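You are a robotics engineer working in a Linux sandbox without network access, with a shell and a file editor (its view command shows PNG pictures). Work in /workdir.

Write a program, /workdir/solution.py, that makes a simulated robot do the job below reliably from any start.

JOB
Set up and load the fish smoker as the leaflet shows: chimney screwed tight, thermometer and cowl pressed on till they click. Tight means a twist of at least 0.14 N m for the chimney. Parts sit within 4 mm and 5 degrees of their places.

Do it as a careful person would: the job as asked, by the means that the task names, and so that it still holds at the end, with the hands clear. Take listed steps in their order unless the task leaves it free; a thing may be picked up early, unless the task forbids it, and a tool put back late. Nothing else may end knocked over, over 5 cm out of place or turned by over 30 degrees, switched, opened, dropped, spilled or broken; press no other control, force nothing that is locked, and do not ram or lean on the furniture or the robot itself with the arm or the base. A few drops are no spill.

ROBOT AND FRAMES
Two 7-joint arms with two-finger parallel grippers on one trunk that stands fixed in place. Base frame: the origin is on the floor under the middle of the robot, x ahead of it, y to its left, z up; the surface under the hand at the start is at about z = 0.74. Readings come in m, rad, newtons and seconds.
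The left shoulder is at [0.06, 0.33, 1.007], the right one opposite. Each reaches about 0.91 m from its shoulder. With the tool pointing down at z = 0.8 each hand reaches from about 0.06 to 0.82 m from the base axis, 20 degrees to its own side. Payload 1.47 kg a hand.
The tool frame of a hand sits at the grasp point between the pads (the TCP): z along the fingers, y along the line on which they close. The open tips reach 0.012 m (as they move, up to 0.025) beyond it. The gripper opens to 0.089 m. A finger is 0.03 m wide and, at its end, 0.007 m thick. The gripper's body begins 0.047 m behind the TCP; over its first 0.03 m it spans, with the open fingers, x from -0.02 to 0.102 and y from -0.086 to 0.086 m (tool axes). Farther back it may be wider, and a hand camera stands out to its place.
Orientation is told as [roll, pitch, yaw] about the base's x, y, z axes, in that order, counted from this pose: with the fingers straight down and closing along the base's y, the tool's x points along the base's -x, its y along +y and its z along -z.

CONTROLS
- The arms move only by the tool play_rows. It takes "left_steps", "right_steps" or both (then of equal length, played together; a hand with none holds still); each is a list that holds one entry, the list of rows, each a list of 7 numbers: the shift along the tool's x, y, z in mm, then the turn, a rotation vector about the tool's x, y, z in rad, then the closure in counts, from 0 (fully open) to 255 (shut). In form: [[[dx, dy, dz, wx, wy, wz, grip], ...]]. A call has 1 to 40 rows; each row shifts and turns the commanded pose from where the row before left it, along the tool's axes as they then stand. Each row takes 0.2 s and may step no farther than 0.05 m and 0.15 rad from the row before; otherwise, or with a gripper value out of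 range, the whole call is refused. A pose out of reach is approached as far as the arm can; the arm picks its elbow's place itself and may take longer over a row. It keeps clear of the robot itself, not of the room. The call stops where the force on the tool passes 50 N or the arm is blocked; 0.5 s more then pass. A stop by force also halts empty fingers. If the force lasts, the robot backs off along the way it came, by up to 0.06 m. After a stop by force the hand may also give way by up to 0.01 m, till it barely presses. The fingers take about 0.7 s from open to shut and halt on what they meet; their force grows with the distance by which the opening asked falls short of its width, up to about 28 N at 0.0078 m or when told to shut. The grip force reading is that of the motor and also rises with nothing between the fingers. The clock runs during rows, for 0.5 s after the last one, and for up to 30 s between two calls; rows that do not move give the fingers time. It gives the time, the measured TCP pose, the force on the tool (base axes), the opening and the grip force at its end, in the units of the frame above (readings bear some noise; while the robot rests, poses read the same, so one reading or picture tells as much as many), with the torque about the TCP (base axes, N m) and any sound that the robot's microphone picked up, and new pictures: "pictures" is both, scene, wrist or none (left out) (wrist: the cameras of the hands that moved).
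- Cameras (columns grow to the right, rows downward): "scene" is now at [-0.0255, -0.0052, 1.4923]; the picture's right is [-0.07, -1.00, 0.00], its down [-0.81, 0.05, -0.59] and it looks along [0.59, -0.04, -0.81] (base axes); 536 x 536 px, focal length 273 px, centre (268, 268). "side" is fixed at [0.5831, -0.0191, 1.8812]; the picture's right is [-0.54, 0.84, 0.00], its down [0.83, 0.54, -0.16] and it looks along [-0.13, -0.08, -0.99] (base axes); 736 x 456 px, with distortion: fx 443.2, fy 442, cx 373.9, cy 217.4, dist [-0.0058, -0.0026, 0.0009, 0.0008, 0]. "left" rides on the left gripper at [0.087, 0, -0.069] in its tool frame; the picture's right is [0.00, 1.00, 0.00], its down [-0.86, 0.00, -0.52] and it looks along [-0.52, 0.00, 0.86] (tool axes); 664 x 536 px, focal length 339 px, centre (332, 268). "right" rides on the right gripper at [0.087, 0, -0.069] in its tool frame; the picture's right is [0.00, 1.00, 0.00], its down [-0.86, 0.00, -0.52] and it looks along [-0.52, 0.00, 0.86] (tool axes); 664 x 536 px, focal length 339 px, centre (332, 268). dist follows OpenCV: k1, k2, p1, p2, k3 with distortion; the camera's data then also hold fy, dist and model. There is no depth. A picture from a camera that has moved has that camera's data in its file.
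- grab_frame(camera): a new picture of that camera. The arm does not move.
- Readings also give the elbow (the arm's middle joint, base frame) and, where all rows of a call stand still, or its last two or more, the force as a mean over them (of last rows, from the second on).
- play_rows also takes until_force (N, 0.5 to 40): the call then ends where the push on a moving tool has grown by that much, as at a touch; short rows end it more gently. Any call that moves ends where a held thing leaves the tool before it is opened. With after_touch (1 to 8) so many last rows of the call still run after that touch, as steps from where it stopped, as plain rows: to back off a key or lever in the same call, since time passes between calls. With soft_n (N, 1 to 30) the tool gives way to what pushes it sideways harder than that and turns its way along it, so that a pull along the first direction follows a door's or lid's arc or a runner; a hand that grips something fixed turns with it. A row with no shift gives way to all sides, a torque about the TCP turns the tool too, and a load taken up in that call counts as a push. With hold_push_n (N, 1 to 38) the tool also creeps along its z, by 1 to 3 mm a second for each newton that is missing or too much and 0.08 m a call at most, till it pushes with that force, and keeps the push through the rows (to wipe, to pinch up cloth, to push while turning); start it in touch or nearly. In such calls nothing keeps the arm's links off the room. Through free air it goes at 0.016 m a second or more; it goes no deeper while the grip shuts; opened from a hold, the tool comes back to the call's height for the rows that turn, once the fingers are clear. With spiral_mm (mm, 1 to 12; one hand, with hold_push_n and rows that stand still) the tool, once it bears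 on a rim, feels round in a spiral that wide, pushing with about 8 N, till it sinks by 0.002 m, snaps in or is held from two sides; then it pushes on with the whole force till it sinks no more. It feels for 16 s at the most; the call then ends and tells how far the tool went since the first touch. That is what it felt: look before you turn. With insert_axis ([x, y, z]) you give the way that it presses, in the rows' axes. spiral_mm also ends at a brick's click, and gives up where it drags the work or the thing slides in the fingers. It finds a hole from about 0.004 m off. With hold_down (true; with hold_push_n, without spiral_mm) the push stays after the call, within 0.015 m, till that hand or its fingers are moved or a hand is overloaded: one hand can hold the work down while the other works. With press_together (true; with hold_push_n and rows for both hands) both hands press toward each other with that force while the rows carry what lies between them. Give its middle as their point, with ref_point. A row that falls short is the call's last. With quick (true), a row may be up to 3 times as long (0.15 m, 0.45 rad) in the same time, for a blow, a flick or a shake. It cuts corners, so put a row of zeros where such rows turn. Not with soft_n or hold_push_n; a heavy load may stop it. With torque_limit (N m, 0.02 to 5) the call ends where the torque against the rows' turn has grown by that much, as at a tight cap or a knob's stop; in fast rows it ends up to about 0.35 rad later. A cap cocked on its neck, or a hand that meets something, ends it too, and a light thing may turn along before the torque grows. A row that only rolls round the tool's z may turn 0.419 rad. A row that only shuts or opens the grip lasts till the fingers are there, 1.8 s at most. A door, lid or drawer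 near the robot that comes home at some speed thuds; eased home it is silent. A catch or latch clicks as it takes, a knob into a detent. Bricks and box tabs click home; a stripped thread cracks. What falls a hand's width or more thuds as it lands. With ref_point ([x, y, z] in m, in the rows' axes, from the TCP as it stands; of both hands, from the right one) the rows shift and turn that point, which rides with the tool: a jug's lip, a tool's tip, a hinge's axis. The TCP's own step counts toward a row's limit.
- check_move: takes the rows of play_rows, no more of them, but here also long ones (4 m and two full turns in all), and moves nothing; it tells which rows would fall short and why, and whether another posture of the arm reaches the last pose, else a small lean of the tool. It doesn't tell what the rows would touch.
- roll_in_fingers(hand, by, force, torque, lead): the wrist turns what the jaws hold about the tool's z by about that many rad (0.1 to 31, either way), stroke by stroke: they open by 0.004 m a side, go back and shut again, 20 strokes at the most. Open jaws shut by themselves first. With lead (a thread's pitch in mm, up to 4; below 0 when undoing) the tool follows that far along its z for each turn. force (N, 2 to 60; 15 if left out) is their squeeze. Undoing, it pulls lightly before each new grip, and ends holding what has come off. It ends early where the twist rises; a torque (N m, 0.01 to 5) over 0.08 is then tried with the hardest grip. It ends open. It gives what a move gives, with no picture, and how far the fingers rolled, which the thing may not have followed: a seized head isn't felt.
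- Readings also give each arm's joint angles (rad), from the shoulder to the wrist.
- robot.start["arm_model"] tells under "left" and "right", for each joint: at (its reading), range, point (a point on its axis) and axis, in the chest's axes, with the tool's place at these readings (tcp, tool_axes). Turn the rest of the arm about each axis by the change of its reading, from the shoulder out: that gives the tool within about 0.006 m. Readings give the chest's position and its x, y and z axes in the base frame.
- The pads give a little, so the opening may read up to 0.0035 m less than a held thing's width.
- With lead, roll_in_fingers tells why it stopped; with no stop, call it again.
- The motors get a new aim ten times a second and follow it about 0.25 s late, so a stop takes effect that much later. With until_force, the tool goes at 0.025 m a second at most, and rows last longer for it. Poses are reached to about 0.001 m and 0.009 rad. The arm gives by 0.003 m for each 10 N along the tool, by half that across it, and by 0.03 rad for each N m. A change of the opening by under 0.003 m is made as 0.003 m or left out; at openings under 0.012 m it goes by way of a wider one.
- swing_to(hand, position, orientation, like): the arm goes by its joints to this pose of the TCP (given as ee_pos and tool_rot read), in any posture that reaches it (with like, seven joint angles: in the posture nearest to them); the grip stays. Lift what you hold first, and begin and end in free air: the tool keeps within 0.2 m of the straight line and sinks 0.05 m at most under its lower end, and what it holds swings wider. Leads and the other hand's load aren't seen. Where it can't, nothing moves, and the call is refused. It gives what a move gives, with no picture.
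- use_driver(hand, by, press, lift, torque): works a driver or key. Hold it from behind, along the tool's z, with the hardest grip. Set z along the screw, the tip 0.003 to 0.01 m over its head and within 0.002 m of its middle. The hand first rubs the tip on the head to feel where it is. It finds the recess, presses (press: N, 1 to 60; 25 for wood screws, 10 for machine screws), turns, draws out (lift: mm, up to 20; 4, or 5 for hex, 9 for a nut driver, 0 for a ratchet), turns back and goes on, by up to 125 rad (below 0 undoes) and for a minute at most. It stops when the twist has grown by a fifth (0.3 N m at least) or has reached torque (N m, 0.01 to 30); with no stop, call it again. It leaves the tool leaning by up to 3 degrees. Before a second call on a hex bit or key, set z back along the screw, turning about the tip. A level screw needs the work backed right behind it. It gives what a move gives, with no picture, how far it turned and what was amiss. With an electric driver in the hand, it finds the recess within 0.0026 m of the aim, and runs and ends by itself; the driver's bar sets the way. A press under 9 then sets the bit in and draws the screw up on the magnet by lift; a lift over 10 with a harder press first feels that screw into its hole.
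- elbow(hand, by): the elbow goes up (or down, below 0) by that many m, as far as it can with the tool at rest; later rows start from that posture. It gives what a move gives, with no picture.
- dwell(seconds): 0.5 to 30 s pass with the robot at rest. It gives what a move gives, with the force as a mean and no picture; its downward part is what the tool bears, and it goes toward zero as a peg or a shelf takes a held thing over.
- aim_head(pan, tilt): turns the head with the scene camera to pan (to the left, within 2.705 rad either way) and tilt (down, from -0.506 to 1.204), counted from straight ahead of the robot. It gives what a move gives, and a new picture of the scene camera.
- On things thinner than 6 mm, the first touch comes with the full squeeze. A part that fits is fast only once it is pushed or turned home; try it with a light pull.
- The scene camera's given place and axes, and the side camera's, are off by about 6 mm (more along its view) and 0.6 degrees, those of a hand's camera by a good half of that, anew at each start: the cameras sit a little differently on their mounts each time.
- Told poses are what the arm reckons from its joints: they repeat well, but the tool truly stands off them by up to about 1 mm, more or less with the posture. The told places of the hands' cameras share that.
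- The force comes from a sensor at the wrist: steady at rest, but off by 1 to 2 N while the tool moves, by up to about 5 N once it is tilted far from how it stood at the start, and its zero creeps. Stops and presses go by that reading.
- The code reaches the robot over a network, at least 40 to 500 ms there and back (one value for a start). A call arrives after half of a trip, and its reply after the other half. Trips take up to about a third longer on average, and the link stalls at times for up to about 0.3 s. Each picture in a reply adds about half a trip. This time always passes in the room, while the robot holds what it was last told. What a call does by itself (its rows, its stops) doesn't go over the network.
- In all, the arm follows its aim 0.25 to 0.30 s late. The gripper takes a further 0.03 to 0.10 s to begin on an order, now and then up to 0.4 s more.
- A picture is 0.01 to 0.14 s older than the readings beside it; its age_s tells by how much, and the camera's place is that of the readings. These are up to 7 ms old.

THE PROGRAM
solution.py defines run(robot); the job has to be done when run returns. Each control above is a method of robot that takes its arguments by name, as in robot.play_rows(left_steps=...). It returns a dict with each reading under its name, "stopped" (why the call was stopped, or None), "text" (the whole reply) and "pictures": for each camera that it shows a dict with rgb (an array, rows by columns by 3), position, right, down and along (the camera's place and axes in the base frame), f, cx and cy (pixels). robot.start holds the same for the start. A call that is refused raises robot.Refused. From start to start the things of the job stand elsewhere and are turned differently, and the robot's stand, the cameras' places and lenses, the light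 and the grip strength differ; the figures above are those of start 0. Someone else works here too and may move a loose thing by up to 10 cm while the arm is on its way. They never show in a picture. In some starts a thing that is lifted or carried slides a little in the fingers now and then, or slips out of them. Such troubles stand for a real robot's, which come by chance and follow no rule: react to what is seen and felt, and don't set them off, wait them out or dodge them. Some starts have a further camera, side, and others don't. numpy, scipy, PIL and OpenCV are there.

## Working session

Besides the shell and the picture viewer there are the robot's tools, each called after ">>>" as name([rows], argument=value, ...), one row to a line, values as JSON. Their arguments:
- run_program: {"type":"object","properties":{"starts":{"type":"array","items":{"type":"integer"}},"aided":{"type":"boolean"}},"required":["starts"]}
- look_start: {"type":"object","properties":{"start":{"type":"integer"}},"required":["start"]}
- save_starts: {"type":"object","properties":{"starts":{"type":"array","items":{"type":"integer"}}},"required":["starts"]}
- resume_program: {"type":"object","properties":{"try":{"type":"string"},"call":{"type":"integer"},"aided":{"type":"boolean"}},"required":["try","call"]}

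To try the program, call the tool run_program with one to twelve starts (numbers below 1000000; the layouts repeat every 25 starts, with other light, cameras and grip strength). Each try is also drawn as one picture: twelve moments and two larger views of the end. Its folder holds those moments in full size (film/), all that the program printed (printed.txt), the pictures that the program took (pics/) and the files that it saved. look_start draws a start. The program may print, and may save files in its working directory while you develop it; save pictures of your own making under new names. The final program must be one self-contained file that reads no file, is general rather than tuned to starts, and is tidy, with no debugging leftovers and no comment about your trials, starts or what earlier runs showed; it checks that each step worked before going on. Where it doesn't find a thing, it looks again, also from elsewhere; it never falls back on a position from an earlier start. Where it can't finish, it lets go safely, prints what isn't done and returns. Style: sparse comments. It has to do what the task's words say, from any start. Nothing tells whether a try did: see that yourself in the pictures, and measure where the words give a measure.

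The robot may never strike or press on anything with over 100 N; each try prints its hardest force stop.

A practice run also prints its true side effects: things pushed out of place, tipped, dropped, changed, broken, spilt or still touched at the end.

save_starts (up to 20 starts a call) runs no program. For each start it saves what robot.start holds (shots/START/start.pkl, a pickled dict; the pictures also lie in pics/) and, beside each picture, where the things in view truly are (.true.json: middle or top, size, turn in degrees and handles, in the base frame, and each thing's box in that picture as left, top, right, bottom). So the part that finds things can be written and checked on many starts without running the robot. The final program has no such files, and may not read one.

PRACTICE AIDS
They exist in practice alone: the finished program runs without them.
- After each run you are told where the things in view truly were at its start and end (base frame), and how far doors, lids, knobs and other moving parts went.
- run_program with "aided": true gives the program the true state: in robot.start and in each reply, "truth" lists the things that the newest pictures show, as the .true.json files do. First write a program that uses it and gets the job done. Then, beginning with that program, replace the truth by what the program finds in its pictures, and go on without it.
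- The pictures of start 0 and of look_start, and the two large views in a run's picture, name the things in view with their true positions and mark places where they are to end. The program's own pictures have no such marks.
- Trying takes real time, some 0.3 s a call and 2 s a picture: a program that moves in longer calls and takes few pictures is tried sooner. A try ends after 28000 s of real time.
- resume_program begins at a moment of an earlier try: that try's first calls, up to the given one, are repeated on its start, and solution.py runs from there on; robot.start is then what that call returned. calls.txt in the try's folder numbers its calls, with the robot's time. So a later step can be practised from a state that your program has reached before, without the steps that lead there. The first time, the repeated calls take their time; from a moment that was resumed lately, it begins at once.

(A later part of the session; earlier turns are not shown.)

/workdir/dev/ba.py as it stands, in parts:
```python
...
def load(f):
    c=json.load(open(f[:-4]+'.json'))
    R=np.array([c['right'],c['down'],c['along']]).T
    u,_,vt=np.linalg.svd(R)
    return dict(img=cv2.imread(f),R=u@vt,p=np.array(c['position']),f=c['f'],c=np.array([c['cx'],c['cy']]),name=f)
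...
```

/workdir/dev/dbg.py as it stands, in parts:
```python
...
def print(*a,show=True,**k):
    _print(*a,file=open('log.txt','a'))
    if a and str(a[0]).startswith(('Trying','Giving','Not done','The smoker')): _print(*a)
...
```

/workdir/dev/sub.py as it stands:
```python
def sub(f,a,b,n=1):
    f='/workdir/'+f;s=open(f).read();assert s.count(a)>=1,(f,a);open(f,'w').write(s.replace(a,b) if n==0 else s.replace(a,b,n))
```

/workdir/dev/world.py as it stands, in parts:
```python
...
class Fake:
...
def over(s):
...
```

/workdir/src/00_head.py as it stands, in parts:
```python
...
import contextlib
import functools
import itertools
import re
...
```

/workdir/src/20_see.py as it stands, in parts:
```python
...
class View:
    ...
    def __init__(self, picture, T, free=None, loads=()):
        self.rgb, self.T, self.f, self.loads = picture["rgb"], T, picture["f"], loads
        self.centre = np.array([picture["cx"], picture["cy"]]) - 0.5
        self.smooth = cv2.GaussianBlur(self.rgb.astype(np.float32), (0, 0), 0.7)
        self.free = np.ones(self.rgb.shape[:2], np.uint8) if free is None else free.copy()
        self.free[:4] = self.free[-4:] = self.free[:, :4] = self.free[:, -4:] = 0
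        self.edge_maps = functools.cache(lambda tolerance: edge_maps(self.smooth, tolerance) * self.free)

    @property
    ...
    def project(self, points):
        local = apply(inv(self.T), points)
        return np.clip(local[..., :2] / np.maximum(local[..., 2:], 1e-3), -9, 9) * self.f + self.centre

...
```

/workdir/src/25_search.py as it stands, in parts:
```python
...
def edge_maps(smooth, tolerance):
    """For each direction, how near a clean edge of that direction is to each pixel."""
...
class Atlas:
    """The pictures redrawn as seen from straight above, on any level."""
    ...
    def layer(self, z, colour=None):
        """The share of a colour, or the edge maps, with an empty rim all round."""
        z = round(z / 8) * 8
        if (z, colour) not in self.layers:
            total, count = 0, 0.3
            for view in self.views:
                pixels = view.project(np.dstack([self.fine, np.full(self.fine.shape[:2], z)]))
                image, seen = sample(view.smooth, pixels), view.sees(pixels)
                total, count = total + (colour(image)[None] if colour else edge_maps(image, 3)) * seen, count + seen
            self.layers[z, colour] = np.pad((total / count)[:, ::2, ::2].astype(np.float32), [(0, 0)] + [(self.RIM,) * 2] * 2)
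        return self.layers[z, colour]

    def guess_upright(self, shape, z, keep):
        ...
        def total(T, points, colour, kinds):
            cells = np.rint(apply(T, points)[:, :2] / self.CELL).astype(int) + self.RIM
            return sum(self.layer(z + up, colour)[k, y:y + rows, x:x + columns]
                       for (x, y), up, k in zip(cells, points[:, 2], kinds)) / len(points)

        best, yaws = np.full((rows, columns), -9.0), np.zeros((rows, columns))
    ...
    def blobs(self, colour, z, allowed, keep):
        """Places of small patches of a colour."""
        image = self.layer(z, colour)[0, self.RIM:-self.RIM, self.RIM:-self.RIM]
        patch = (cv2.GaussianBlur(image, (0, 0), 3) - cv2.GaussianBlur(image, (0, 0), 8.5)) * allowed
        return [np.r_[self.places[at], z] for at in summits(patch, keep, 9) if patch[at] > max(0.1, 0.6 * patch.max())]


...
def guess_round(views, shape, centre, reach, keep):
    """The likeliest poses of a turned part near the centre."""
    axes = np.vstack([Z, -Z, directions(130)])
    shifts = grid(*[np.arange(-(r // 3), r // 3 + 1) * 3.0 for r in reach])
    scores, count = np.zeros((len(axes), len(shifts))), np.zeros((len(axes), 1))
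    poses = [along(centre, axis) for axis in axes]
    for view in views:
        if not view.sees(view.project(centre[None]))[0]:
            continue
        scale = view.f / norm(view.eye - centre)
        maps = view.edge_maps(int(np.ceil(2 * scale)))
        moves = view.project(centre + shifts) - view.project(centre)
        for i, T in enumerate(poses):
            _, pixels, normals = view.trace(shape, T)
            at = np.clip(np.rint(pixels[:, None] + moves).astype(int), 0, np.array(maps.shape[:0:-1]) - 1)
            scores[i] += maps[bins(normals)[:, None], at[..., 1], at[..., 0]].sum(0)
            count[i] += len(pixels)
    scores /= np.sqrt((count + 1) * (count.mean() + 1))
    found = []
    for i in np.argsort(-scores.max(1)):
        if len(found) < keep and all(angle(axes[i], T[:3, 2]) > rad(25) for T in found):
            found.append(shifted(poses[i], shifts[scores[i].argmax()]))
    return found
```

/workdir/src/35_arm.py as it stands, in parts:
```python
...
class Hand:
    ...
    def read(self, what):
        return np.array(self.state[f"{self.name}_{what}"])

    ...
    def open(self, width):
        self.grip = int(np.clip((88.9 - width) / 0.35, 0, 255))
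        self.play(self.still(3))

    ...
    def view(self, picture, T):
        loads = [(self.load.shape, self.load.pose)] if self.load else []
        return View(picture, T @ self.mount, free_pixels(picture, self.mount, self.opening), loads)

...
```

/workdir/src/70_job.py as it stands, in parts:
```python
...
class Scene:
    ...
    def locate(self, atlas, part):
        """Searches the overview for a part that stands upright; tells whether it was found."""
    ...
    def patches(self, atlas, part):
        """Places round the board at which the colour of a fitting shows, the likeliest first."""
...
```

```bash
cd /workdir; cat dev/dbg.py dev/tx.py dev/t2.py dev/world.py dev/d.py
```

```text
# ---------------------------------------------------------------- dev
import pickle,time,base64,traceback
np.set_printoptions(precision=1,suppress=True,linewidth=200)
def _delta(A,B):
    D=inv(A)@B;return np.r_[D[:3,3],np.degrees(rotvec(D))]
_N=[0]
_print=print
def print(*a,show=True,**k):
    _print(*a,file=open('log.txt','a'))
    if a and str(a[0]).startswith(('Trying','Giving','Not done','The smoker')): _print(*a)
def _draw(tag,views,items):
    ims=[]
    for v in views:
        im=v.rgb.copy()
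        for k,p in enumerate(items(v)):
            for q in p: cv2.circle(im,tuple(np.round(q*8).astype(int)),6,[(255,0,0),(0,255,0)][k%2],-1,cv2.LINE_AA,3)
        ims.append(im)
    cv2.imwrite(f'f{_N[0]:03d}_{tag}.jpg',np.hstack(ims)[:,:,::-1],[1,88])
def _log(self,kind,part,*a):
    n=part.name.split()[-1] if 'rod' not in part.name else part.name.split()[0];t=f"{self.state['time']:.0f}/{self.hands[0].robot.n}"
    if kind in('fit','held','study'):
        views,T,score=a;_N[0]+=1
        print(t,_N[0],kind,n,_delta(part.pose,T) if kind!='study' else (T[:3,3],T[:3,2].round(2).tolist()),round(score,2),flush=True)
        _draw(kind+'_'+n,views if kind=='study' else views[-1:],lambda v:[v.trace(part.shape,T,self.things(part))[1]])
        with open('fits.pkl','ab') as f: pickle.dump((_N[0],kind,part.name,T if kind=='study' else part.pose,T,score,[(cv2.imencode('.png',v.rgb)[1],v.T,v.f,v.centre,np.packbits(v.free),[([p.name for p in self.parts if p.shape is a][0],b) for a,b in v.loads]) for v in views],[(p.name,p.pose) for p in self.parts if p.local is not None and p is not part]),f)
    elif kind=='locate':
        T=a[1];print(t,'locate',n,None if T is None else (T[:3,3],round(np.degrees(yaw_of(T)))),round(a[2],2))
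    elif kind=='grip':
        h=a[0];print(t,'grip',n,h.name,round(h.opening,1),h.read('grasp_force'),'short',round(a[1],1),'lean',round(np.degrees(angle(h.pose[:3,2],-Z))),h.read('force'),h.read('joint angles'))
    elif kind=='down':
        h,g=a;print(t,'down',n,h.pose[:3,3]-g[:3,3],h.read('force'),(self.state['stopped'] or '')[:40])
    else: print(t,kind,n,*[np.array(x) if isinstance(x,tuple) else x for x in a])
Scene.log=_log
class Counted:
    def __init__(s,r,n=0): s.r,s.n,s.start,s.Refused=r,n,r.start,r.Refused
    def __getattr__(s,k):
        def f(**a):
            s.n+=1;out=getattr(s.r,k)(**a)
            if k!='grab_frame': open('texts.txt','a').write(f"--- {s.n} {k} { {x:y for x,y in a.items() if 'steps' not in x} }\n{out['text']}\n")
            return out
        return f
def _ckpt(J,tag):
    ix=lambda o:None if o is None else (J.parts+J.hands).index(o)
    d=dict(n=J.hands[0].robot.n,state={k:v for k,v in J.state.items() if k not in('pictures','truth')},hands=[(h.mount,h.grip,ix(h.load),h.origin and (h.origin[0],ix(h.origin[1])),h.width) for h in J.hands],
      parts=[(ix(p.on),p.local,ix(p.base),p.place,p.done) for p in J.parts],fences=[(s.blocks,T) for s,T in J.fences])
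    pickle.dump(d,open(f"ck_{d['n']:03d}_{tag}.pkl",'wb'))
def _restore(cls,robot,blob):
    d=pickle.loads(base64.b64decode(blob));R=Counted(robot,d['n']);R.start={**d['state'],**robot.start};J=cls(R);A=J.parts+J.hands;ob=lambda i:None if i is None else A[i]
    for h,(m,g,l,o,*w) in zip(J.hands,d['hands']): h.mount,h.grip,h.load,h.origin,h.width=m,g,ob(l),o and (o[0],ob(o[1])),(w or [27.6])[0]
    for p,(o,l,b,pl,dn) in zip(J.parts,d['parts']): p.on,p.local,p.base,p.place,p.done=ob(o),l,ob(b),pl,dn
    J.fences=[(Shape([line((0,0,0),(1,0,0))],b),T) for b,T in d['fences']]
    return J
_deliver,_survey,_share,_fence,_pick=Job.deliver,Job.survey,Job.share,Job.fence_off,Job.pick
_SKIP=[False]
def _d(J,p,*a):
    if p.done: return
    _SKIP[0]=False;_deliver(J,p,*a);_ckpt(J,p.name.replace(' ','_'))
def _s(J,*a):
    if _SKIP[0] and not (J.lid.done and J.cowl.local is None): return
    _survey(J,*a);_ckpt(J,'survey')
def _p(J,p,*a):
    for h in J.hands:
        if h.load is p: return h
    h=_pick(J,p,*a)
    return h
Job.deliver,Job.survey,Job.pick=_d,_s,_p
Job.share=lambda J,P,b,pl: P if len(P)>1 and P[0].base else _share(J,P,b,pl)
Job.fence_off=lambda J: J.fences or _fence(J)
def _job(robot):
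    _SKIP[0]=bool(CK)
    return _restore(Job,robot,CK) if CK else Job(Counted(robot))
def run(robot): _job(robot).run()
CK=None
import sys,re,glob
# tx.py run start [from to] : compact call list ; tx.py run : notable lines
def calls(d):
    for b in open(d+'/texts.txt').read().split('--- ')[1:]:
        L=b.strip().split('\n');yield int(L[0].split()[0]),L[0],{l.split(':')[0]:l.split(':',1)[1].strip() for l in L[1:] if ':' in l},L[1:]
odd=lambda L:[l for l in L if not re.match(r'time|left_|right_|chest|head pan|(left|right) joints allow|stops so far|hardest press|strokes|fingers rolled|heard: snap|stopped: the twist',l) and 'changed by as much' not in l]
r=int(sys.argv[1])
if len(sys.argv)==2:
    for d in sorted(glob.glob(f'/workdir/runs/{r:03d}_start*')):
        for n,h,v,L in calls(d):
            for l in odd(L): print(d[-8:],n,l[:150])
else:
    a,b=map(int,sys.argv[3:5]);prev={}
    for n,h,v,L in calls(f'/workdir/runs/{r:03d}_start{sys.argv[2]}'):
        if a<=n<=b:
            for s in('left','right'):
                if any(prev.get(s+k,'')[:5]!=v[s+k][:5] for k in('_opening',)) or prev.get(s+'_ee_pos') is None or max(abs(x-y) for x,y in zip(eval(prev[s+'_ee_pos']),eval(v[s+'_ee_pos'])))>0.0008:
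                    print(n,h.split()[1][:5],s[0],*[v[s+k].replace(' ','') for k in('_ee_pos','_tool_rot','_force','_opening')],*([v[s+'_joint angles'].replace(' ',''),v[s+'_elbow']] if len(sys.argv)>5 else []),'T' if any('changed by' in l for l in L) else '',*[l[:90] for l in odd(L)])
        prev=v
from world import *
Scene.log=lambda *a:None
for s in map(int,sys.argv[1:]):
    t0=time.time();J=job_of(s);J.fence_off();out=f"{s:2d} ";f=f'/tmp/found{s}.pkl'
    if os.path.exists(f):
        for p,T in zip(J.parts,pickle.load(open(f,'rb'))):
            if p is J.board: p.set(flat(*T[:2,3],740,yaw_of(T)),None)
            if p.round and T is not None and norm(T[:3,3]-p.pose[:3,3])<10 and angle(p.pose[:3,2],Z)>0.2: p.set(pose(p.pose[:3,3],T[:3,:3]),None)
    if J.board.local is None: J.board.set(flat(J.box.pose[0,3]-160,J.box.pose[1,3],740,-np.pi/2),None)
    def go(P,b,pl):
        global out
        for p in J.share(P,b,pl):
            c,h,g=J.choose(p)
            tag=p.name.split()[-1][:2] if 'rod' not in p.name else p.name[:2]
            out+=f"|{tag} "+(f"{h.name[0]}{c:.0f}"+('H' if g in p.holds else '') if h else 'NONE'+('(relay)' if not p.round and J.stopover(p) is not None else ''))
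            if p.round: out+=f" v{len(J.viewpoints(p.pose[:3,3])[1])}"
            p.set(p.seat,b);p.done=True
            if p in(J.thermometer,J.cowl):
                try: h,T=J.pressing(p);out+=f" p{h.name[0]}{np.degrees(angle(T[:3,2],-Z)):.0f}"
                except Trouble: out+=' NOPRESS'
    J.survey=lambda *a:None;J.fit_in=go;Job.assemble(J)
    print(out,round(time.time()-t0),flush=True)
from d import *
def from_truth(t):
    """name -> list of poses in my object frames"""
    out={}
    for n,l in t.items():
        for u in l:
            c=np.array(u['centre'])*1000;y=rad(u['yaw']);z=u['foot_top_z'][0]*1000
            if n in('thermometer','chimney','chimney cowl'):
                a=rad(u['tilt']);T=pose(c,Z*y)@pose(turn=Y*a)
            elif 'rod' in n and n!='rod stand': T=flat(c[0],c[1],838,y)
            elif n=='drip plate': T=flat(c[0],c[1],c[2]-13,y)
            else: T=flat(c[0],c[1],z,y)
            out.setdefault(n,[]).append(T)
    return out
class Fake:
    def __init__(s,start): s.start=start
def fences(box):
    x,y=box[:2,3]
    return [(Shape([line((0,0,0),(1,0,0))],[[[0,-330,-50],[200,330,290]]]),pose((x+125,y,740),Y*np.arctan(0.45))),
            (Shape([line((0,0,0),(1,0,0))],[[[-900,-200,0],[900,0,900]]]),pose((x,y-550,740)))]
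def job_of(s):
    st=pickle.load(open(f'/workdir/shots/{s}/start.pkl','rb'));J=Scene(Fake(st));P=from_truth(truth(s))
    for p in J.parts:
        if P.get(p.name): p.set(P[p.name].pop(0),None)
    R=J.sprats+J.salmon;c=np.mean([r.pose[:3,3] for r in R],0)
    J.stand.set(flat(c[0],c[1],740,yaw_of(R[0].pose)),None)
    J.fences=fences(J.box.pose)
    for h in J.hands:
        J.state[h.name+'_ee_pos']=h.rest[:3,3]/1000;J.state[h.name+'_tool_rot']=Rotation.from_matrix(h.rest[:3,:3]@DOWN).as_euler('xyz')
    return J
def lean_of(g): return int(round(np.degrees(np.arccos(np.clip(-g.pose[2,2],-1,1)))))*(1 if g.pose[2,0]>=-1e-6 else -1)
SH={'fire box':'BOX','wood chip pan':'PAN','drip plate':'PLATE','smoke chamber':'CHAMBER','sprat rod':'SPRATS','salmon rod':'SALMON','smoker lid':'LID','chimney':'CHIMNEY','thermometer':'THERMOMETER','chimney cowl':'COWL','rod stand':'STAND','board':'BOARD'}
def fits(run,start='*'):
    out={}
    with open(glob.glob(f'/workdir/runs/{run:03d}_start{start}/fits.pkl')[0],'rb') as f:
        while True:
            try: n,kind,name,T0,T,score,vs,others=pickle.load(f)
            except EOFError: return out
            V=[]
            for png,VT,ff,c,free,*loads in vs:
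                rgb=cv2.imdecode(png,1);V.append(View({'rgb':rgb,'f':ff,'cx':c[0]+.5,'cy':c[1]+.5},VT,np.unpackbits(free)[:rgb.shape[0]*rgb.shape[1]].reshape(rgb.shape[:2]),[(globals()[SH[a]],b) for a,b in (loads[0] if loads else [])]))
            out[n]=dict(kind=kind,name=name,shape=globals()[SH[name]],T0=T0,T=T,score=score,views=V,others=[(globals()[SH[a]],b) for a,b in others])
def jointdims(items,make,d,free,widths=(2,1.5,1.5,1,1,0.8,0.8),dim_stiff=0.05):
    """items: [views, T, spread, others]; shared dims, separate poses"""
    d=dict(d)
    for w in widths:
        S=make(**d);S2=[make(**{**d,f:d[f]+0.01}) for f in free];A=[];b=[];m=[];n6=6*len(items)
        for k,(views,T,spread,others) in enumerate(items):
            for v in views:
                pts,pix,n=v.trace(S,T,others)
                if not len(pts): continue
                eye=apply(inv(T),v.eye);E=S.outline(eye)[:,:3]
                idx=np.array([np.argmin(((E-p)**2).sum(1)) for p in pts]);J=v.slopes(T,pts,n)
                R=np.zeros((len(pts),n6+len(free)));R[:,6*k:6*k+6]=J
                for j,s in enumerate(S2):
                    E2=s.outline(eye)[:,:3]
                    if len(E2)==len(E): R[:,n6+j]=(J[:,:3]*(E2[idx]-E[idx])/0.01).sum(1)
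                o,me=peaks(v.contrast(pix,n,int(2*w+2)),w);A.append(R);b.append(o);m.append(me)
        A=np.vstack(A);b=np.concatenate(b);m=np.concatenate(m)
        st=np.r_[np.concatenate([0.1/(np.array(i[2],float)+1e-4)**2 for i in items]),np.full(len(free),dim_stiff)];x=np.zeros(A.shape[1])
        for _ in range(6):
            W=A.T*m/(1+((b-A@x)/(0.5*w))**2);x=np.linalg.solve(W@A+np.diag(st),W@b)
        for k,i in enumerate(items): i[1]=nudged(i[1],x[6*k:6*k+6])
        for f,e in zip(free,x[n6:]): d[f]+=e
    print('score',m.mean().round(3),'med',np.median(np.abs(b)).round(2),{f:round(float(d[f]),2) for f in free})
    return d
def seg(a,b,n): return line(a,b,norm(np.subtract(b,a))/(n+0.5))
def over(s):
    f=sorted(glob.glob(f'/workdir/runs/01[5-9]_start{s}/over.pkl'))
    if not f: return None
    c=f'/tmp/over{s}.pkl';o=pickle.load(open(f[-1],'rb'))
    if not os.path.exists(c): pickle.dump({h:(find_mount([p for p,_ in o[h]]),1) for h in('left','right')},open(c,'wb'))
    M=pickle.load(open(c,'rb'));o['mounts']=M
    o['views']=[View(p,T@M[h][0],free_pixels(p,M[h][0],88.9)) for h in('left','right') for p,T in o[h][1:]]
    return o
import sys,glob,json,pickle,os,time
for _f in sorted(glob.glob('/workdir/src/*.py')): exec(compile(open(_f).read(),_f,'exec'))
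np.set_printoptions(precision=2,suppress=True,linewidth=200)
def told(c):
    return frame(np.array(c['position'])*1000,c['along'],c['down'])
def loadpic(f):
    c=json.load(open(f[:-4]+'.json'));c['rgb']=cv2.imread(f)[:,:,::-1].copy();return c
def save(f,ims,cols=2):
    h=max(i.shape[0] for i in ims);w=max(i.shape[1] for i in ims)
    W=np.zeros((h*((len(ims)+cols-1)//cols),w*cols,3),np.uint8)
    for k,i in enumerate(ims): W[k//cols*h:k//cols*h+i.shape[0],k%cols*w:k%cols*w+i.shape[1]]=i
    cv2.imwrite(f,W[:,:,::-1])
def overlay(v,items,sc=4,gamma=0.75,pad=15,maxw=620,dots=True,full=False,text=''):
    P=[v.trace(s,T)[1] for s,T in items];uv=np.vstack(P)
    if not len(uv) and not full: return np.zeros((5,5,3),np.uint8)
    lo=np.zeros(2,int) if full else np.maximum(uv.min(0)-pad,0).astype(int);hi=np.array(v.rgb.shape[1::-1]) if full else (uv.max(0)+pad).astype(int)
    im=v.rgb[lo[1]:hi[1],lo[0]:hi[0]];sc=min(sc,maxw/max(im.shape[1],im.shape[0]*1.2))
    im=cv2.resize((255*(im/255.)**gamma).astype(np.uint8),None,fx=sc,fy=sc,interpolation=cv2.INTER_CUBIC if sc>1 else cv2.INTER_AREA)
    if dots:
      for k,p in enumerate(P):
        for q in ((p-lo+0.5)*sc-0.5): cv2.circle(im,tuple(np.round(q*8).astype(int)),8,[(255,0,0),(0,255,0),(255,0,255),(255,255,0)][k%4],-1,cv2.LINE_AA,3)
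    if text: cv2.putText(im,text,(3,13),0,0.45,(255,255,0),1,cv2.LINE_AA)
    return im
def plane(v,O,ex,ey,res=0.25,gamma=0.8,grid=10,axes=(0,1)):
    a=np.arange(ex[0],ex[1],res);b=np.arange(ey[1],ey[0],-res)
    A,B=np.meshgrid(a,b);P=np.zeros(A.shape+(3,));P[...,axes[0]]=A;P[...,axes[1]]=B
    uv=v.project(apply(O,P)).astype(np.float32)
    im=cv2.remap(v.rgb,uv[...,0],uv[...,1],cv2.INTER_CUBIC);im=(255*(im/255.)**gamma).astype(np.uint8)
    if grid:
        o=im.copy()
        for g in range(int(np.ceil(ex[0]/grid))*grid,int(ex[1])+1,grid):
            x=int(round((g-ex[0])/res));cv2.line(o,(x,0),(x,o.shape[0]),(0,255,0),1)
            for i in (im,o): cv2.putText(i,str(g),(x+1,10),0,0.33,(255,0,0))
        for g in range(int(np.ceil(ey[0]/grid))*grid,int(ey[1])+1,grid):
            y=int(round((ey[1]-g)/res));cv2.line(o,(0,y),(o.shape[1],y),(0,255,0),1)
            for i in (im,o): cv2.putText(i,str(g),(1,y-1),0,0.33,(255,0,0))
        im=cv2.addWeighted(im,0.75,o,0.25,0)
    return im
def show(T): return f'{T[:3,3].round(2)} {np.degrees(Rotation.from_matrix(T[:3,:3]).as_euler("xyz")).round(2)}'
def delta(A,B):
    D=inv(A)@B;return np.r_[D[:3,3],np.degrees(rotvec(D))]
FM=np.ones((536,664),np.uint8)
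for sx in (1,-1):
    cv2.fillPoly(FM,[np.array([[332+sx*(x-332),y] for x,y in [(0,536),(0,470),(50,455),(140,320),(195,318),(225,400),(195,500),(332,500),(332,536)]],np.int32)],0)
def fitdims(views,make,d,free,T,spread,mounts=None,widths=(2.5,2,1.5,1,1,0.8),verbose=True):
    """joint pose, dims (and camera mount) fit"""
    d=dict(d);spread=np.array(spread,float);C=np.eye(4);T0=[v.T.copy() for v in views];d0=dict(d)
    for w in widths:
        S=make(**d);A=[];b=[];m=[]
        S2=[make(**{**d,f:d[f]+0.01}) for f in free]
        for v in views:
            pts,pix,n=v.trace(S,T)
            if not len(pts): continue
            eye=apply(inv(T),v.eye);E=S.outline(eye)[:,:3]
            idx=np.array([np.argmin(((E-p)**2).sum(1)) for p in pts])
            J=v.slopes(T,pts,n)
            JD=[]
            for s in S2:
                E2=s.outline(eye)[:,:3]
                if len(E2)!=len(E): JD.append(np.zeros(len(pts)));continue
                JD.append((J[:,:3]*(E2[idx]-E[idx])/0.01).sum(1))
            JM=-v.slopes(v.T,apply(inv(v.T)@T,pts),n) if mounts else np.zeros((len(pts),6))
            o,me=peaks(v.contrast(pix,n,int(2*w+2)),w)
            A.append(np.column_stack([J,JM]+JD));b.append(o);m.append(me)
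        A=np.vstack(A);b=np.concatenate(b);m=np.concatenate(m)
        st=np.r_[0.1/(spread+1e-4)**2,np.full(6,1e-3),np.full(len(free),0.05)];x=np.zeros(A.shape[1])
        for _ in range(6):
            W=A.T*m/(1+((b-A@x)/(0.5*w))**2);x=np.linalg.solve(W@A+np.diag(st),W@b)
        T=nudged(T,x[:6]);C=nudged(C,x[6:12])
        for v,t in zip(views,T0): v.T=t@C
        for f,e in zip(free,x[12:]): d[f]+=e
    if verbose:
        print(show(T),'score',m.mean().round(3),'med',np.median(np.abs(b)).round(2),{f:round(float(d[f]),2) for f in free})
        if mounts: print('mount change',delta(np.eye(4),C))
    return T,d,C
from scipy.optimize import least_squares
def collect(views,S,Ts,w=1.0):
    obs=[]
    for v,T in zip(views,Ts):
        pts,pix,n=v.trace(S,T);E=S.outline(apply(inv(T),v.eye))[:,:3]
        idx=np.array([np.argmin(((E-p)**2).sum(1)) for p in pts])
        o,me=peaks(v.contrast(pix,n,4),w);obs.append((idx,pix+n*o[:,None],n,np.sqrt(me)))
    return obs
def truth(s):
    out={}
    for c in ('side','scene','left','right'):
        f=f'/workdir/shots/{s}/pics/000_{c}.true.json'
        if os.path.exists(f):
            for t in json.load(open(f))['things']:
                l=out.setdefault(t['name'],[])
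                if not any(t['centre']==u['centre'] for u in l): l.append(t)
    return out
```

View /workdir/start0/pics/000_scene.png

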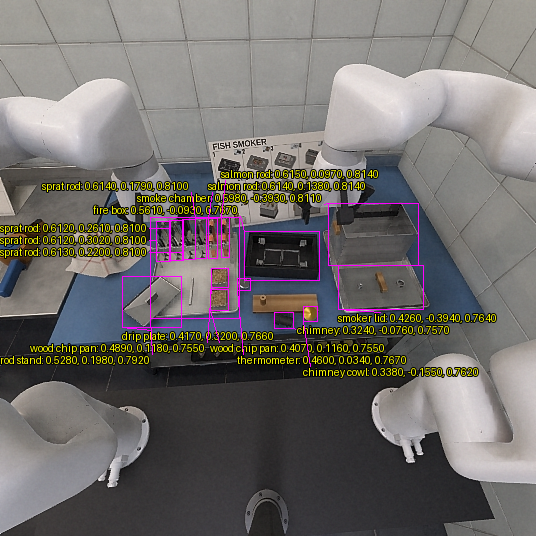

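```bash
cd /workdir; cat dev/a4.py; ls runs | tail -40; ls runs/024_start74 | head -100; cat runs/024_start74/log.txt | head -30
```

```text
from world import *
Scene.log=lambda *a:None
s=int(sys.argv[1]);J=job_of(s);J.fence_off();f=f'/tmp/found{s}.pkl'
for p,T in zip(J.parts,pickle.load(open(f,'rb'))):
    if p is J.board: p.set(flat(*T[:2,3],740,yaw_of(T)),None)
    if p.round and T is not None:
        print(p.name,T[:3,3],T[:3,2],p.pose[:3,3],p.pose[:3,2])
        if norm(T[:3,3]-p.pose[:3,3])<10 and angle(p.pose[:3,2],Z)>0.2: p.set(pose(p.pose[:3,3],T[:3,:3]),None)
def go(P,b,pl):
    for p,q in zip(P,pl):
        p.base,p.place=b,q
        if p.name==sys.argv[2]:
            print(show(J.box.pose),show(J.board.pose))
            for h in J.hands:
                print(h.name,'direct',len(J.picks(h,p,p.grips)),'puts',[round(c[0],1) for c in J.puts(h,p,p.grips[:1])[:3]])
                for c,g in J.picks(h,p,p.holds)[:10]:
                    t0=time.time();m=J.meeting(h,p,g.pose)
                    print('  ',round(c,1),lean_of(g),g.bite,round(m[0],1),m[1] is not None and bool(J.way(h,p.pose@g.pose,m[1],g.width,p,inv(g.pose))),round(time.time()-t0,1))
            sys.exit()
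        p.set(p.seat,b);p.done=True
J.survey=lambda *a:None;J.fit_in=go;Job.assemble(J)
016_start3
016_start4
016_start5
016_start6
016_start7
016_start8
016_start9
017_start13
017_start14
017_start15
017_start16
017_start17
017_start18
017_start19
017_start20
017_start21
017_start22
017_start23
017_start24
018_start10
019_start10
020_start10
021_start10
022_start10
023_start29
023_start32
023_start37
023_start50
024_start51
024_start52
024_start53
024_start55
024_start56
024_start57
024_start58
024_start59
024_start63
024_start66
024_start68
024_start74
calls.txt
ck_018_survey.pkl
ck_039_wood_chip_pan.pkl
ck_066_survey.pkl
ck_093_survey.pkl
ck_115_wood_chip_pan.pkl
ck_138_drip_plate.pkl
ck_161_smoke_chamber.pkl
ck_184_sprat_rod.pkl
ck_205_sprat_rod.pkl
ck_226_sprat_rod.pkl
ck_247_sprat_rod.pkl
ck_268_salmon_rod.pkl
ck_289_salmon_rod.pkl
ck_316_smoker_lid.pkl
ck_350_survey.pkl
ck_377_chimney.pkl
ck_443_survey.pkl
ck_480_thermometer.pkl
ck_507_chimney_cowl.pkl
f001_fit_pan.jpg
f002_held_pan.jpg
f003_fit_box.jpg
f004_held_pan.jpg
f005_fit_box.jpg
f006_fit_pan.jpg
f007_fit_pan.jpg
f008_fit_pan.jpg
f009_fit_pan.jpg
f010_held_pan.jpg
f011_fit_box.jpg
f012_held_pan.jpg
f013_fit_box.jpg
f014_fit_pan.jpg
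f015_fit_plate.jpg
f016_held_plate.jpg
f017_fit_box.jpg
f018_held_plate.jpg
f019_fit_box.jpg
f020_fit_plate.jpg
f021_fit_chamber.jpg
f022_held_chamber.jpg
f023_fit_box.jpg
f024_held_chamber.jpg
f025_fit_box.jpg
f026_fit_chamber.jpg
f027_fit_sprat.jpg
f028_held_sprat.jpg
f029_fit_chamber.jpg
f030_held_sprat.jpg
f031_fit_chamber.jpg
f032_fit_sprat.jpg
f033_fit_sprat.jpg
f034_held_sprat.jpg
f035_fit_chamber.jpg
f036_held_sprat.jpg
f037_fit_chamber.jpg
f038_fit_sprat.jpg
f039_fit_sprat.jpg
f040_held_sprat.jpg
f041_fit_chamber.jpg
f042_held_sprat.jpg
f043_fit_chamber.jpg
f044_fit_sprat.jpg
f045_fit_sprat.jpg
f046_held_sprat.jpg
f047_fit_chamber.jpg
f048_held_sprat.jpg
f049_fit_chamber.jpg
f050_fit_sprat.jpg
f051_fit_salmon.jpg
f052_held_salmon.jpg
f053_fit_chamber.jpg
f054_held_salmon.jpg
f055_fit_chamber.jpg
f056_fit_salmon.jpg
f057_fit_salmon.jpg
f058_held_salmon.jpg
f059_fit_chamber.jpg
f060_held_salmon.jpg
f061_fit_chamber.jpg
f062_fit_salmon.jpg
f063_fit_chamber.jpg
f064_fit_lid.jpg
f065_held_lid.jpg
f066_held_lid.jpg
f067_fit_lid.jpg
f068_study_chimney.jpg
f069_fit_board.jpg
f070_study_thermometer.jpg
f071_fit_board.jpg
f072_study_cowl.jpg
f073_fit_board.jpg
f074_fit_chimney.jpg
f075_held_chimney.jpg
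f076_fit_lid.jpg
f077_held_chimney.jpg
f078_fit_lid.jpg
f079_fit_chimney.jpg
f080_fit_thermometer.jpg
39/18 locate box (array([585.4, -26.6, 735.8]), -91) 0.57
39/18 locate rod (array([647. , 260.4, 738. ]), -90) 0.63
39/18 locate board (array([416. , -44.7, 732.7]), -99) 0.67
39/18 locate pan (array([522.8, 176.5, 740.7]), -90) 0.78
39/18 locate pan (array([448.8, 153.2, 739.4]), -174) 0.76
39/18 locate plate (array([467.9, 349.9, 754.5]), -146) 0.7
39/18 locate chamber (array([ 638.5, -340.2,  743.3]), -89) 0.48
39/18 locate lid (array([ 469.1, -343.6,  743.3]), -89) 0.56
60/23 1 fit pan [ 0.4  1.6  1.8 -0.1  4.2  0.2] 0.65
69/28 grip pan right 50.0 26.1 short -0.6 lean 15 [-0.2 -0.2  0. ] [ 0.5  1.   0.6  1.4 -0.9  0.9  1.4]
73/30 2 held pan [ 0.1 -0.1  1.9  0.1 -0.5 -0.1] 0.77
73/30 3 fit box [ 1.3  1.1 -0.5  0.  -0.   0.1] 0.72
75/32 4 held pan [ 0.1 -0.1 -0.1 -0.1 -0.3  0. ] 0.83
75/32 5 fit box [-0.2  0.  -0.4  0.1 -0.  -0. ] 0.72
80/34 down pan [ 0.1 -0.2  0.9] [0.1 0.4 0.2] stopped in row 15 (right hand): the forc
85/39 6 fit pan [ 0.3 -0.1 -0.1 -0.9  0.5 -0.1] 0.72
85/39 misfit pan [0.9 1.1] set()
92/44 7 fit pan [-1.5  1.2  3.7 -0.5  1.8  0.5] 0.58
Trying again: the fingers met something at the wood chip pan.
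132/66 locate box (array([585.1, -27. , 736.2]), -91) 0.57
132/66 locate rod (array([647.3, 260.4, 738.5]), -90) 0.66
132/66 locate board (array([415.9, -45.1, 733.9]), -99) 0.66
132/66 locate pan (array([449. , 153.2, 739. ]), -174) 0.77
132/66 locate plate (array([468.5, 349.9, 753.7]), -146) 0.72
132/66 locate chamber (array([ 640.2, -339.9,  744.1]), -89) 0.47
132/66 locate lid (array([ 469.3, -343.7,  743.7]), -89) 0.54
155/72 8 fit pan [ 0.9  0.1  0.6  1.7 -1.2 -0. ] 0.64
Trying again: the fingers met something at the wood chip pan.
193/93 locate box (array([585.9, -26.9, 735.8]), -91) 0.56
193/93 locate rod (array([646.9, 260.5, 736.3]), -89) 0.67
```

```bash
cd /workdir; cat > dev/m1.py <<'E'
from world import *
import resource
rss=lambda:resource.getrusage(resource.RUSAGE_SELF).ru_maxrss//1024
print('start',rss())
Scene.log=lambda s,k,p,v,T,sc:print(k,p.name,None if T is None else T[:3,3],round(sc,2),rss())
s=int(sys.argv[1]);o=over(s);st=pickle.load(open(f'/workdir/shots/{s}/start.pkl','rb'));J=Scene(Fake(st))
print('views',rss())
t0=time.time();A=Atlas(o['views'])
for p in [J.box,J.stand,J.board,*J.pans,J.plate,J.chamber,J.lid]: J.locate(A,p)
print(len(A.layers),time.time()-t0)
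for p in (J.chimney,J.thermometer,J.cowl): print(p.name,J.patches(A,p),rss(),time.time()-t0)
E
cd dev; python m1.py 3
```

```text
start 93
views 137
locate fire box [ 641.81 -195.94  737.33] 0.47 346
locate rod stand [686.82 100.74 736.33] 0.55 346
locate board [ 477.94 -190.19  736.39] 0.51 346
locate wood chip pan [568.74  18.55 742.95] 0.68 346
locate wood chip pan [486.63  17.27 743.56] 0.68 346
locate drip plate [493.85 236.87 750.31] 0.59 360
locate smoke chamber [ 684.56 -495.6   743.75] 0.59 377
locate smoker lid [ 512.97 -506.18  743.97] 0.67 377
12 10.028981447219849
chimney [array([ 486., -201.,  765.]), array([ 510., -186.,  765.]), array([387.,  99., 765.])] 449 31.054808616638184
thermometer [array([ 471., -126.,  765.]), array([459., -24., 765.]), array([486., -27., 765.])] 525 63.0732786655426
chimney cowl [array([ 486., -303.,  765.])] 525 67.92874193191528
```

```bash
cd /workdir; python - <<'E'
exec(open('/workdir/dev/sub.py').read())
sub('src/20_see.py','''        self.edge_maps = functools.cache(lambda tolerance: edge_maps(self.smooth, tolerance) * self.free)
''','')
sub('src/00_head.py','import functools\n','')
sub('src/25_search.py','''        maps = view.edge_maps(int(np.ceil(2 * scale)))
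        moves = view.project(centre + shifts) - view.project(centre)
''','''        low, high = [np.maximum(view.project(centre) + s * scale, 0).astype(int) for s in (-90, 90)]
        window = np.s_[low[1]:high[1], low[0]:high[0]]
        maps = edge_maps(view.smooth[window], int(np.ceil(2 * scale))) * view.free[window]
        moves = view.project(centre + shifts) - view.project(centre) - low
''')
sub('src/25_search.py','''                total, count = total + (colour(image)[None] if colour else edge_maps(image, 3)) * seen, count + seen
            self.layers[z, colour] = np.pad((total / count)[:, ::2, ::2].astype(np.float32), [(0, 0)] + [(self.RIM,) * 2] * 2)
''','''                maps, seen = colour(image)[None] if colour else edge_maps(image, 3), seen[::2, ::2]
                total, count = total + maps[:, ::2, ::2] * seen, count + seen
            self.layers[z, colour] = np.pad(np.rint(100 * total / count).astype(np.int8), [(0, 0)] + [(self.RIM,) * 2] * 2)
''')
sub('src/25_search.py','"""The share of a colour, or the edge maps, with an empty rim all round."""','"""The share of a colour, or the edge maps, in per cent and with an empty rim all round."""')
sub('src/25_search.py','''            return sum(self.layer(z + up, colour)[k, y:y + rows, x:x + columns]
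                       for (x, y), up, k in zip(cells, points[:, 2], kinds)) / len(points)
''','''            return sum((self.layer(z + up, colour)[k, y:y + rows, x:x + columns]
                        for (x, y), up, k in zip(cells, points[:, 2], kinds)), np.zeros(1, np.int16)) / (100 * len(points))
''')
sub('src/25_search.py','''self.RIM:-self.RIM, self.RIM:-self.RIM]
''','''self.RIM:-self.RIM, self.RIM:-self.RIM] / 100
''')
E
cd dev; python m1.py 3; cd ..; python dev/tx.py 23; python dev/tx.py 24 | grep -v "falls short\|fell short" | head -60
```

```text
start 93
views 137
locate fire box [ 641.81 -195.94  737.33] 0.47 297
locate rod stand [686.82 100.74 736.33] 0.55 297
locate board [ 477.94 -190.19  736.39] 0.51 297
locate wood chip pan [568.74  18.55 742.95] 0.68 297
locate wood chip pan [486.63  17.27 743.56] 0.68 297
locate drip plate [493.85 236.87 750.31] 0.59 297
locate smoke chamber [ 684.56 -495.6   743.75] 0.59 298
locate smoker lid [ 512.97 -506.18  743.97] 0.67 298
12 8.537905931472778
chimney [array([ 486., -201.,  765.]), array([ 510., -186.,  765.]), array([387.,  99., 765.])] 313 29.770699977874756
thermometer [array([ 471., -126.,  765.]), array([459., -24., 765.]), array([486., -27., 765.])] 313 62.09778714179993
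chimney cowl [array([ 486., -303.,  765.])] 313 67.83292174339294
_start50 416 left hand out of reach, approached as far as the arm can: row 15 (row 15: the arm would meet the robot's body; short by 0.007 m and 0.122 rad)
_start51 117 right hand out of reach, approached as far as the arm can: row 4 (row 4: the arm is stretched; short by 0.012 m and 0.0 rad)
_start52 207 right hand out of reach, approached as far as the arm can: row 5 (row 5: the arm is stretched; short by 0.019 m and 0.0 rad)
_start53 73 stopped in row 5 (right hand): the held thing left the tool; the commanded pose is now the measured one
_start53 190 right hand out of reach, approached as far as the arm can: row 5 (row 5: the arm is stretched; short by 0.012 m and 0.0 rad)
_start57 178 right hand out of reach, approached as far as the arm can: row 5 (row 5: the arm is stretched; short by 0.022 m and 0.0 rad)
_start57 266 right hand out of reach, approached as far as the arm can: row 4 (row 4: the arm is stretched; short by 0.012 m and 0.0 rad)
_start58 148 stopped in row 6 (left hand): the held thing left the tool; the commanded pose is now the measured one
_start63 48 the right forearm leant on something, up to 23 N
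_start63 48 stopped in row 21 (right hand): the arm was blocked; the commanded pose is now the measured one
_start63 334 left hand out of reach, approached as far as the arm can: row 2 (row 2: the arm would meet the other arm; short by 0.005 m and 0.0 rad)
_start63 335 left hand out of reach, approached as far as the arm can: row 1 (row 1: the arm would meet the other arm; short by 0.005 m and 0.0 rad)
_start63 343 left hand out of reach, approached as far as the arm can: row 1 (row 1: the arm would meet the other arm; short by 0.018 m and 0.0 rad)
_start66 73 stopped in row 8 (right hand): the held thing left the tool; the commanded pose is now the measured one
_start66 213 right hand out of reach, approached as far as the arm can: row 5 (row 5: the arm is stretched; short by 0.025 m and 0.0 rad)
_start66 235 right hand out of reach, approached as far as the arm can: row 4 (row 4: the arm is stretched; short by 0.027 m and 0.0 rad)
_start68 162 right hand out of reach, approached as far as the arm can: row 5 (row 5: the arm is stretched; short by 0.025 m and 0.0 rad)
_start68 184 right hand out of reach, approached as far as the arm can: row 4 (row 4: the arm is stretched; short by 0.025 m and 0.0 rad)
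_start68 206 right hand out of reach, approached as far as the arm can: row 4 (row 4: the arm is stretched; short by 0.006 m and 0.0 rad)
_start68 253 stopped in row 4 (right hand): the held thing left the tool; the commanded pose is now the measured one
_start74 444 the right forearm leant on something, up to 35 N
_start74 444 stopped in row 18 (right hand): the arm was blocked (forearm on something outside); the commanded pose is now the measured one
```

```bash
cd /workdir; python dev/tx.py 24 53 71 74; echo; python dev/tx.py 24 58 146 150; echo; python dev/tx.py 24 66 71 74; echo; python dev/tx.py 24 68 251 254; for s in 53 58 66 68; do grep -n -B2 -A3 "Trying" runs/024_start$s/log.txt | cut -c1-170 | head -24; echo; done
```

```text
71 play_ r [0.4907,0.2372,0.7853] [0.016,0.279,3.14] [-0.3,-0.6,0.0] 0.0184 
72 play_ r [0.4906,0.2372,0.7852] [0.016,0.279,3.14] [-0.2,0.1,0.0] 0.008 
73 play_ r [0.5079,0.1864,0.8915] [0.01,0.284,2.95] [0.2,-0.4,0.1] 0.0  stopped in row 5 (right hand): the held thing left the tool; the commanded pose is now the

146 play_ l [0.7135,0.1943,0.87] [-0.016,0.415,-3.138] [0.4,0.7,0.4] 0.0164 
147 play_ l [0.7135,0.1939,0.8701] [-0.014,0.417,-3.136] [0.2,-0.7,0.5] 0.006 
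148 play_ l [0.7121,0.1902,1.0391] [-0.016,0.415,-3.138] [0.4,0.8,0.3] 0.0  stopped in row 6 (left hand): the held thing left the tool; the commanded pose is now the 
150 play_ l [0.7121,0.19,1.0389] [-0.016,0.415,-3.138] [0.4,0.6,0.4] 0.014 

71 play_ r [0.5254,0.1621,0.7824] [0.016,0.012,-1.578] [0.2,-0.1,0.1] 0.0183 
72 play_ r [0.5255,0.1616,0.7829] [0.014,0.011,-1.578] [-0.3,0.3,0.0] 0.0081 
73 play_ r [0.5391,0.1162,0.9205] [0.014,0.01,-1.979] [0.4,-0.1,-0.2] 0.0  stopped in row 8 (right hand): the held thing left the tool; the commanded pose is now the

251 play_ r [0.5583,-0.5115,0.7865] [-0.002,-0.012,3.124] [-0.1,0.4,-0.1] 0.0279 
252 play_ r [0.5584,-0.5115,0.7869] [0.0,-0.01,3.124] [-0.5,0.0,-0.2] 0.018 
253 play_ r [0.5587,-0.5123,0.9241] [0.0,-0.01,3.124] [-0.3,0.0,0.1] 0.0  stopped in row 4 (right hand): the held thing left the tool; the commanded pose is now the
27-136/67 13 fit plate [ 1.9 -2.3 -2.1 -0.3 -1.   1.4] 0.72
28-145/72 grip plate right 8.0 28.2 short -0.2 lean 16 [-0.2  0.1  0. ] [ 0.7  1.   0.4  1.1 -0.7  1.   1.3]
29:Trying again: the right hand was held up: stopped in row 5 (right hand): the held thing left the tool; the commanded pose is now the measured one.
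30-183/93 locate box (array([ 638.4, -196.8,  740.1]), 88) 0.5
31-183/93 locate rod (array([693.8,  99.3, 739.2]), -89) 0.6
32-183/93 locate board (array([ 476.8, -190.5,  738.7]), -90) 0.58

8-37/18 locate lid (array([ 534.6, -371.9,  743.4]), -89) 0.55
9-59/23 1 fit pan [-0.3  0.5  0.5 -0.9  0.7  1.1] 0.64
10:Trying again: the fingers met something at the wood chip pan.
11-98/45 locate box (array([631. , -87.2, 740.3]), -83) 0.45
12-98/45 locate rod (array([714.1, 215.1, 734.1]), -89) 0.54
13-98/45 locate board (array([473.3, -95.1, 737.5]), -86) 0.49
--
55-285/142 26 fit sprat [ 0.4  5.3 -2.4 -1.1  0.8  0. ] 0.62
56-294/147 grip sprat left 6.0 27.5 short 0.5 lean 24 [ 0.2 -0.7  0.5] [-0.1  0.6  0.3  1.7 -0.5  0.5  0.6]
57:Trying again: the left hand was held up: stopped in row 6 (left hand): the held thing left the tool; the commanded pose is now the measured one.
58-329/167 locate chamber (array([629.9, -86.5, 783.9]), -83) 0.39
59-329/167 locate rod (array([713.9, 215.9, 734.2]), -89) 0.56
60-329/167 locate board (array([473. , -95. , 737.4]), -86) 0.47
61-329/167 locate lid (array([ 534.6, -371.9,  742.9]), -89) 0.53
62-351/174 27 fit sprat [-7.4 -8.   3.4  0.2 -2.7 -2.2] 0.14
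63:Trying again: the sprat rod is not where it was.
64-379/190 locate chamber (array([630.8, -86.7, 783.9]), -83) 0.39
65-379/190 locate rod (array([714.3, 215.5, 734. ]), -89) 0.55
66-379/190 locate board (array([473.1, -95.1, 737.3]), -86) 0.47
67-379/190 locate lid (array([ 534.6, -371.9,  743.3]), -89) 0.52
68-399/196 28 fit sprat [-5.8 -7.7  2.1  0.5  1.6 -4.1] 0.16
69:Trying again: the sprat rod is not where it was.
70-427/212 locate chamber (array([630. , -86.9, 784.2]), -83) 0.38
71-427/212 locate rod (array([714.1, 215.6, 734.1]), -89) 0.53

27-132/67 13 fit plate [-0.2 -0.5 -0.4 -2.8  1.5 -0.1] 0.55
28-141/72 grip plate right 8.1 27.9 short -0.1 lean 1 [-0.3  0.3  0. ] [ 0.9  0.9 -0.1  1.2  0.1  1.  -0.8]
29:Trying again: the right hand was held up: stopped in row 8 (right hand): the held thing left the tool; the commanded pose is now the measured one.
30-179/93 locate box (array([ 638.7, -192.1,  740. ]), -89) 0.48
31-179/93 locate rod (array([676.8,  91.1, 737.7]), -94) 0.52
32-179/93 locate board (array([ 478.9, -189. ,  739.1]), -90) 0.5

100-494/247 62 fit lid [ 2.   1.6  0.7  0.1 -0.   0.1] 0.62
101-505/252 grip lid right 18.0 28.1 short 0.3 lean 1 [-0.5  0.  -0.2] [-0.5  0.5  0.2  2.  -0.1  0.7 -0.2]
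102:Trying again: the right hand was held up: stopped in row 4 (right hand): the held thing left the tool; the commanded pose is now the measured one.
103-544/272 locate chamber (array([ 688.1, -184. ,  782.5]), 87) 0.39
104-544/272 locate rod (array([720.2, 119.4, 736.9]), -89) 0.38
105-544/272 locate board (array([ 529.6, -187.2,  737.8]), -91) 0.78
```

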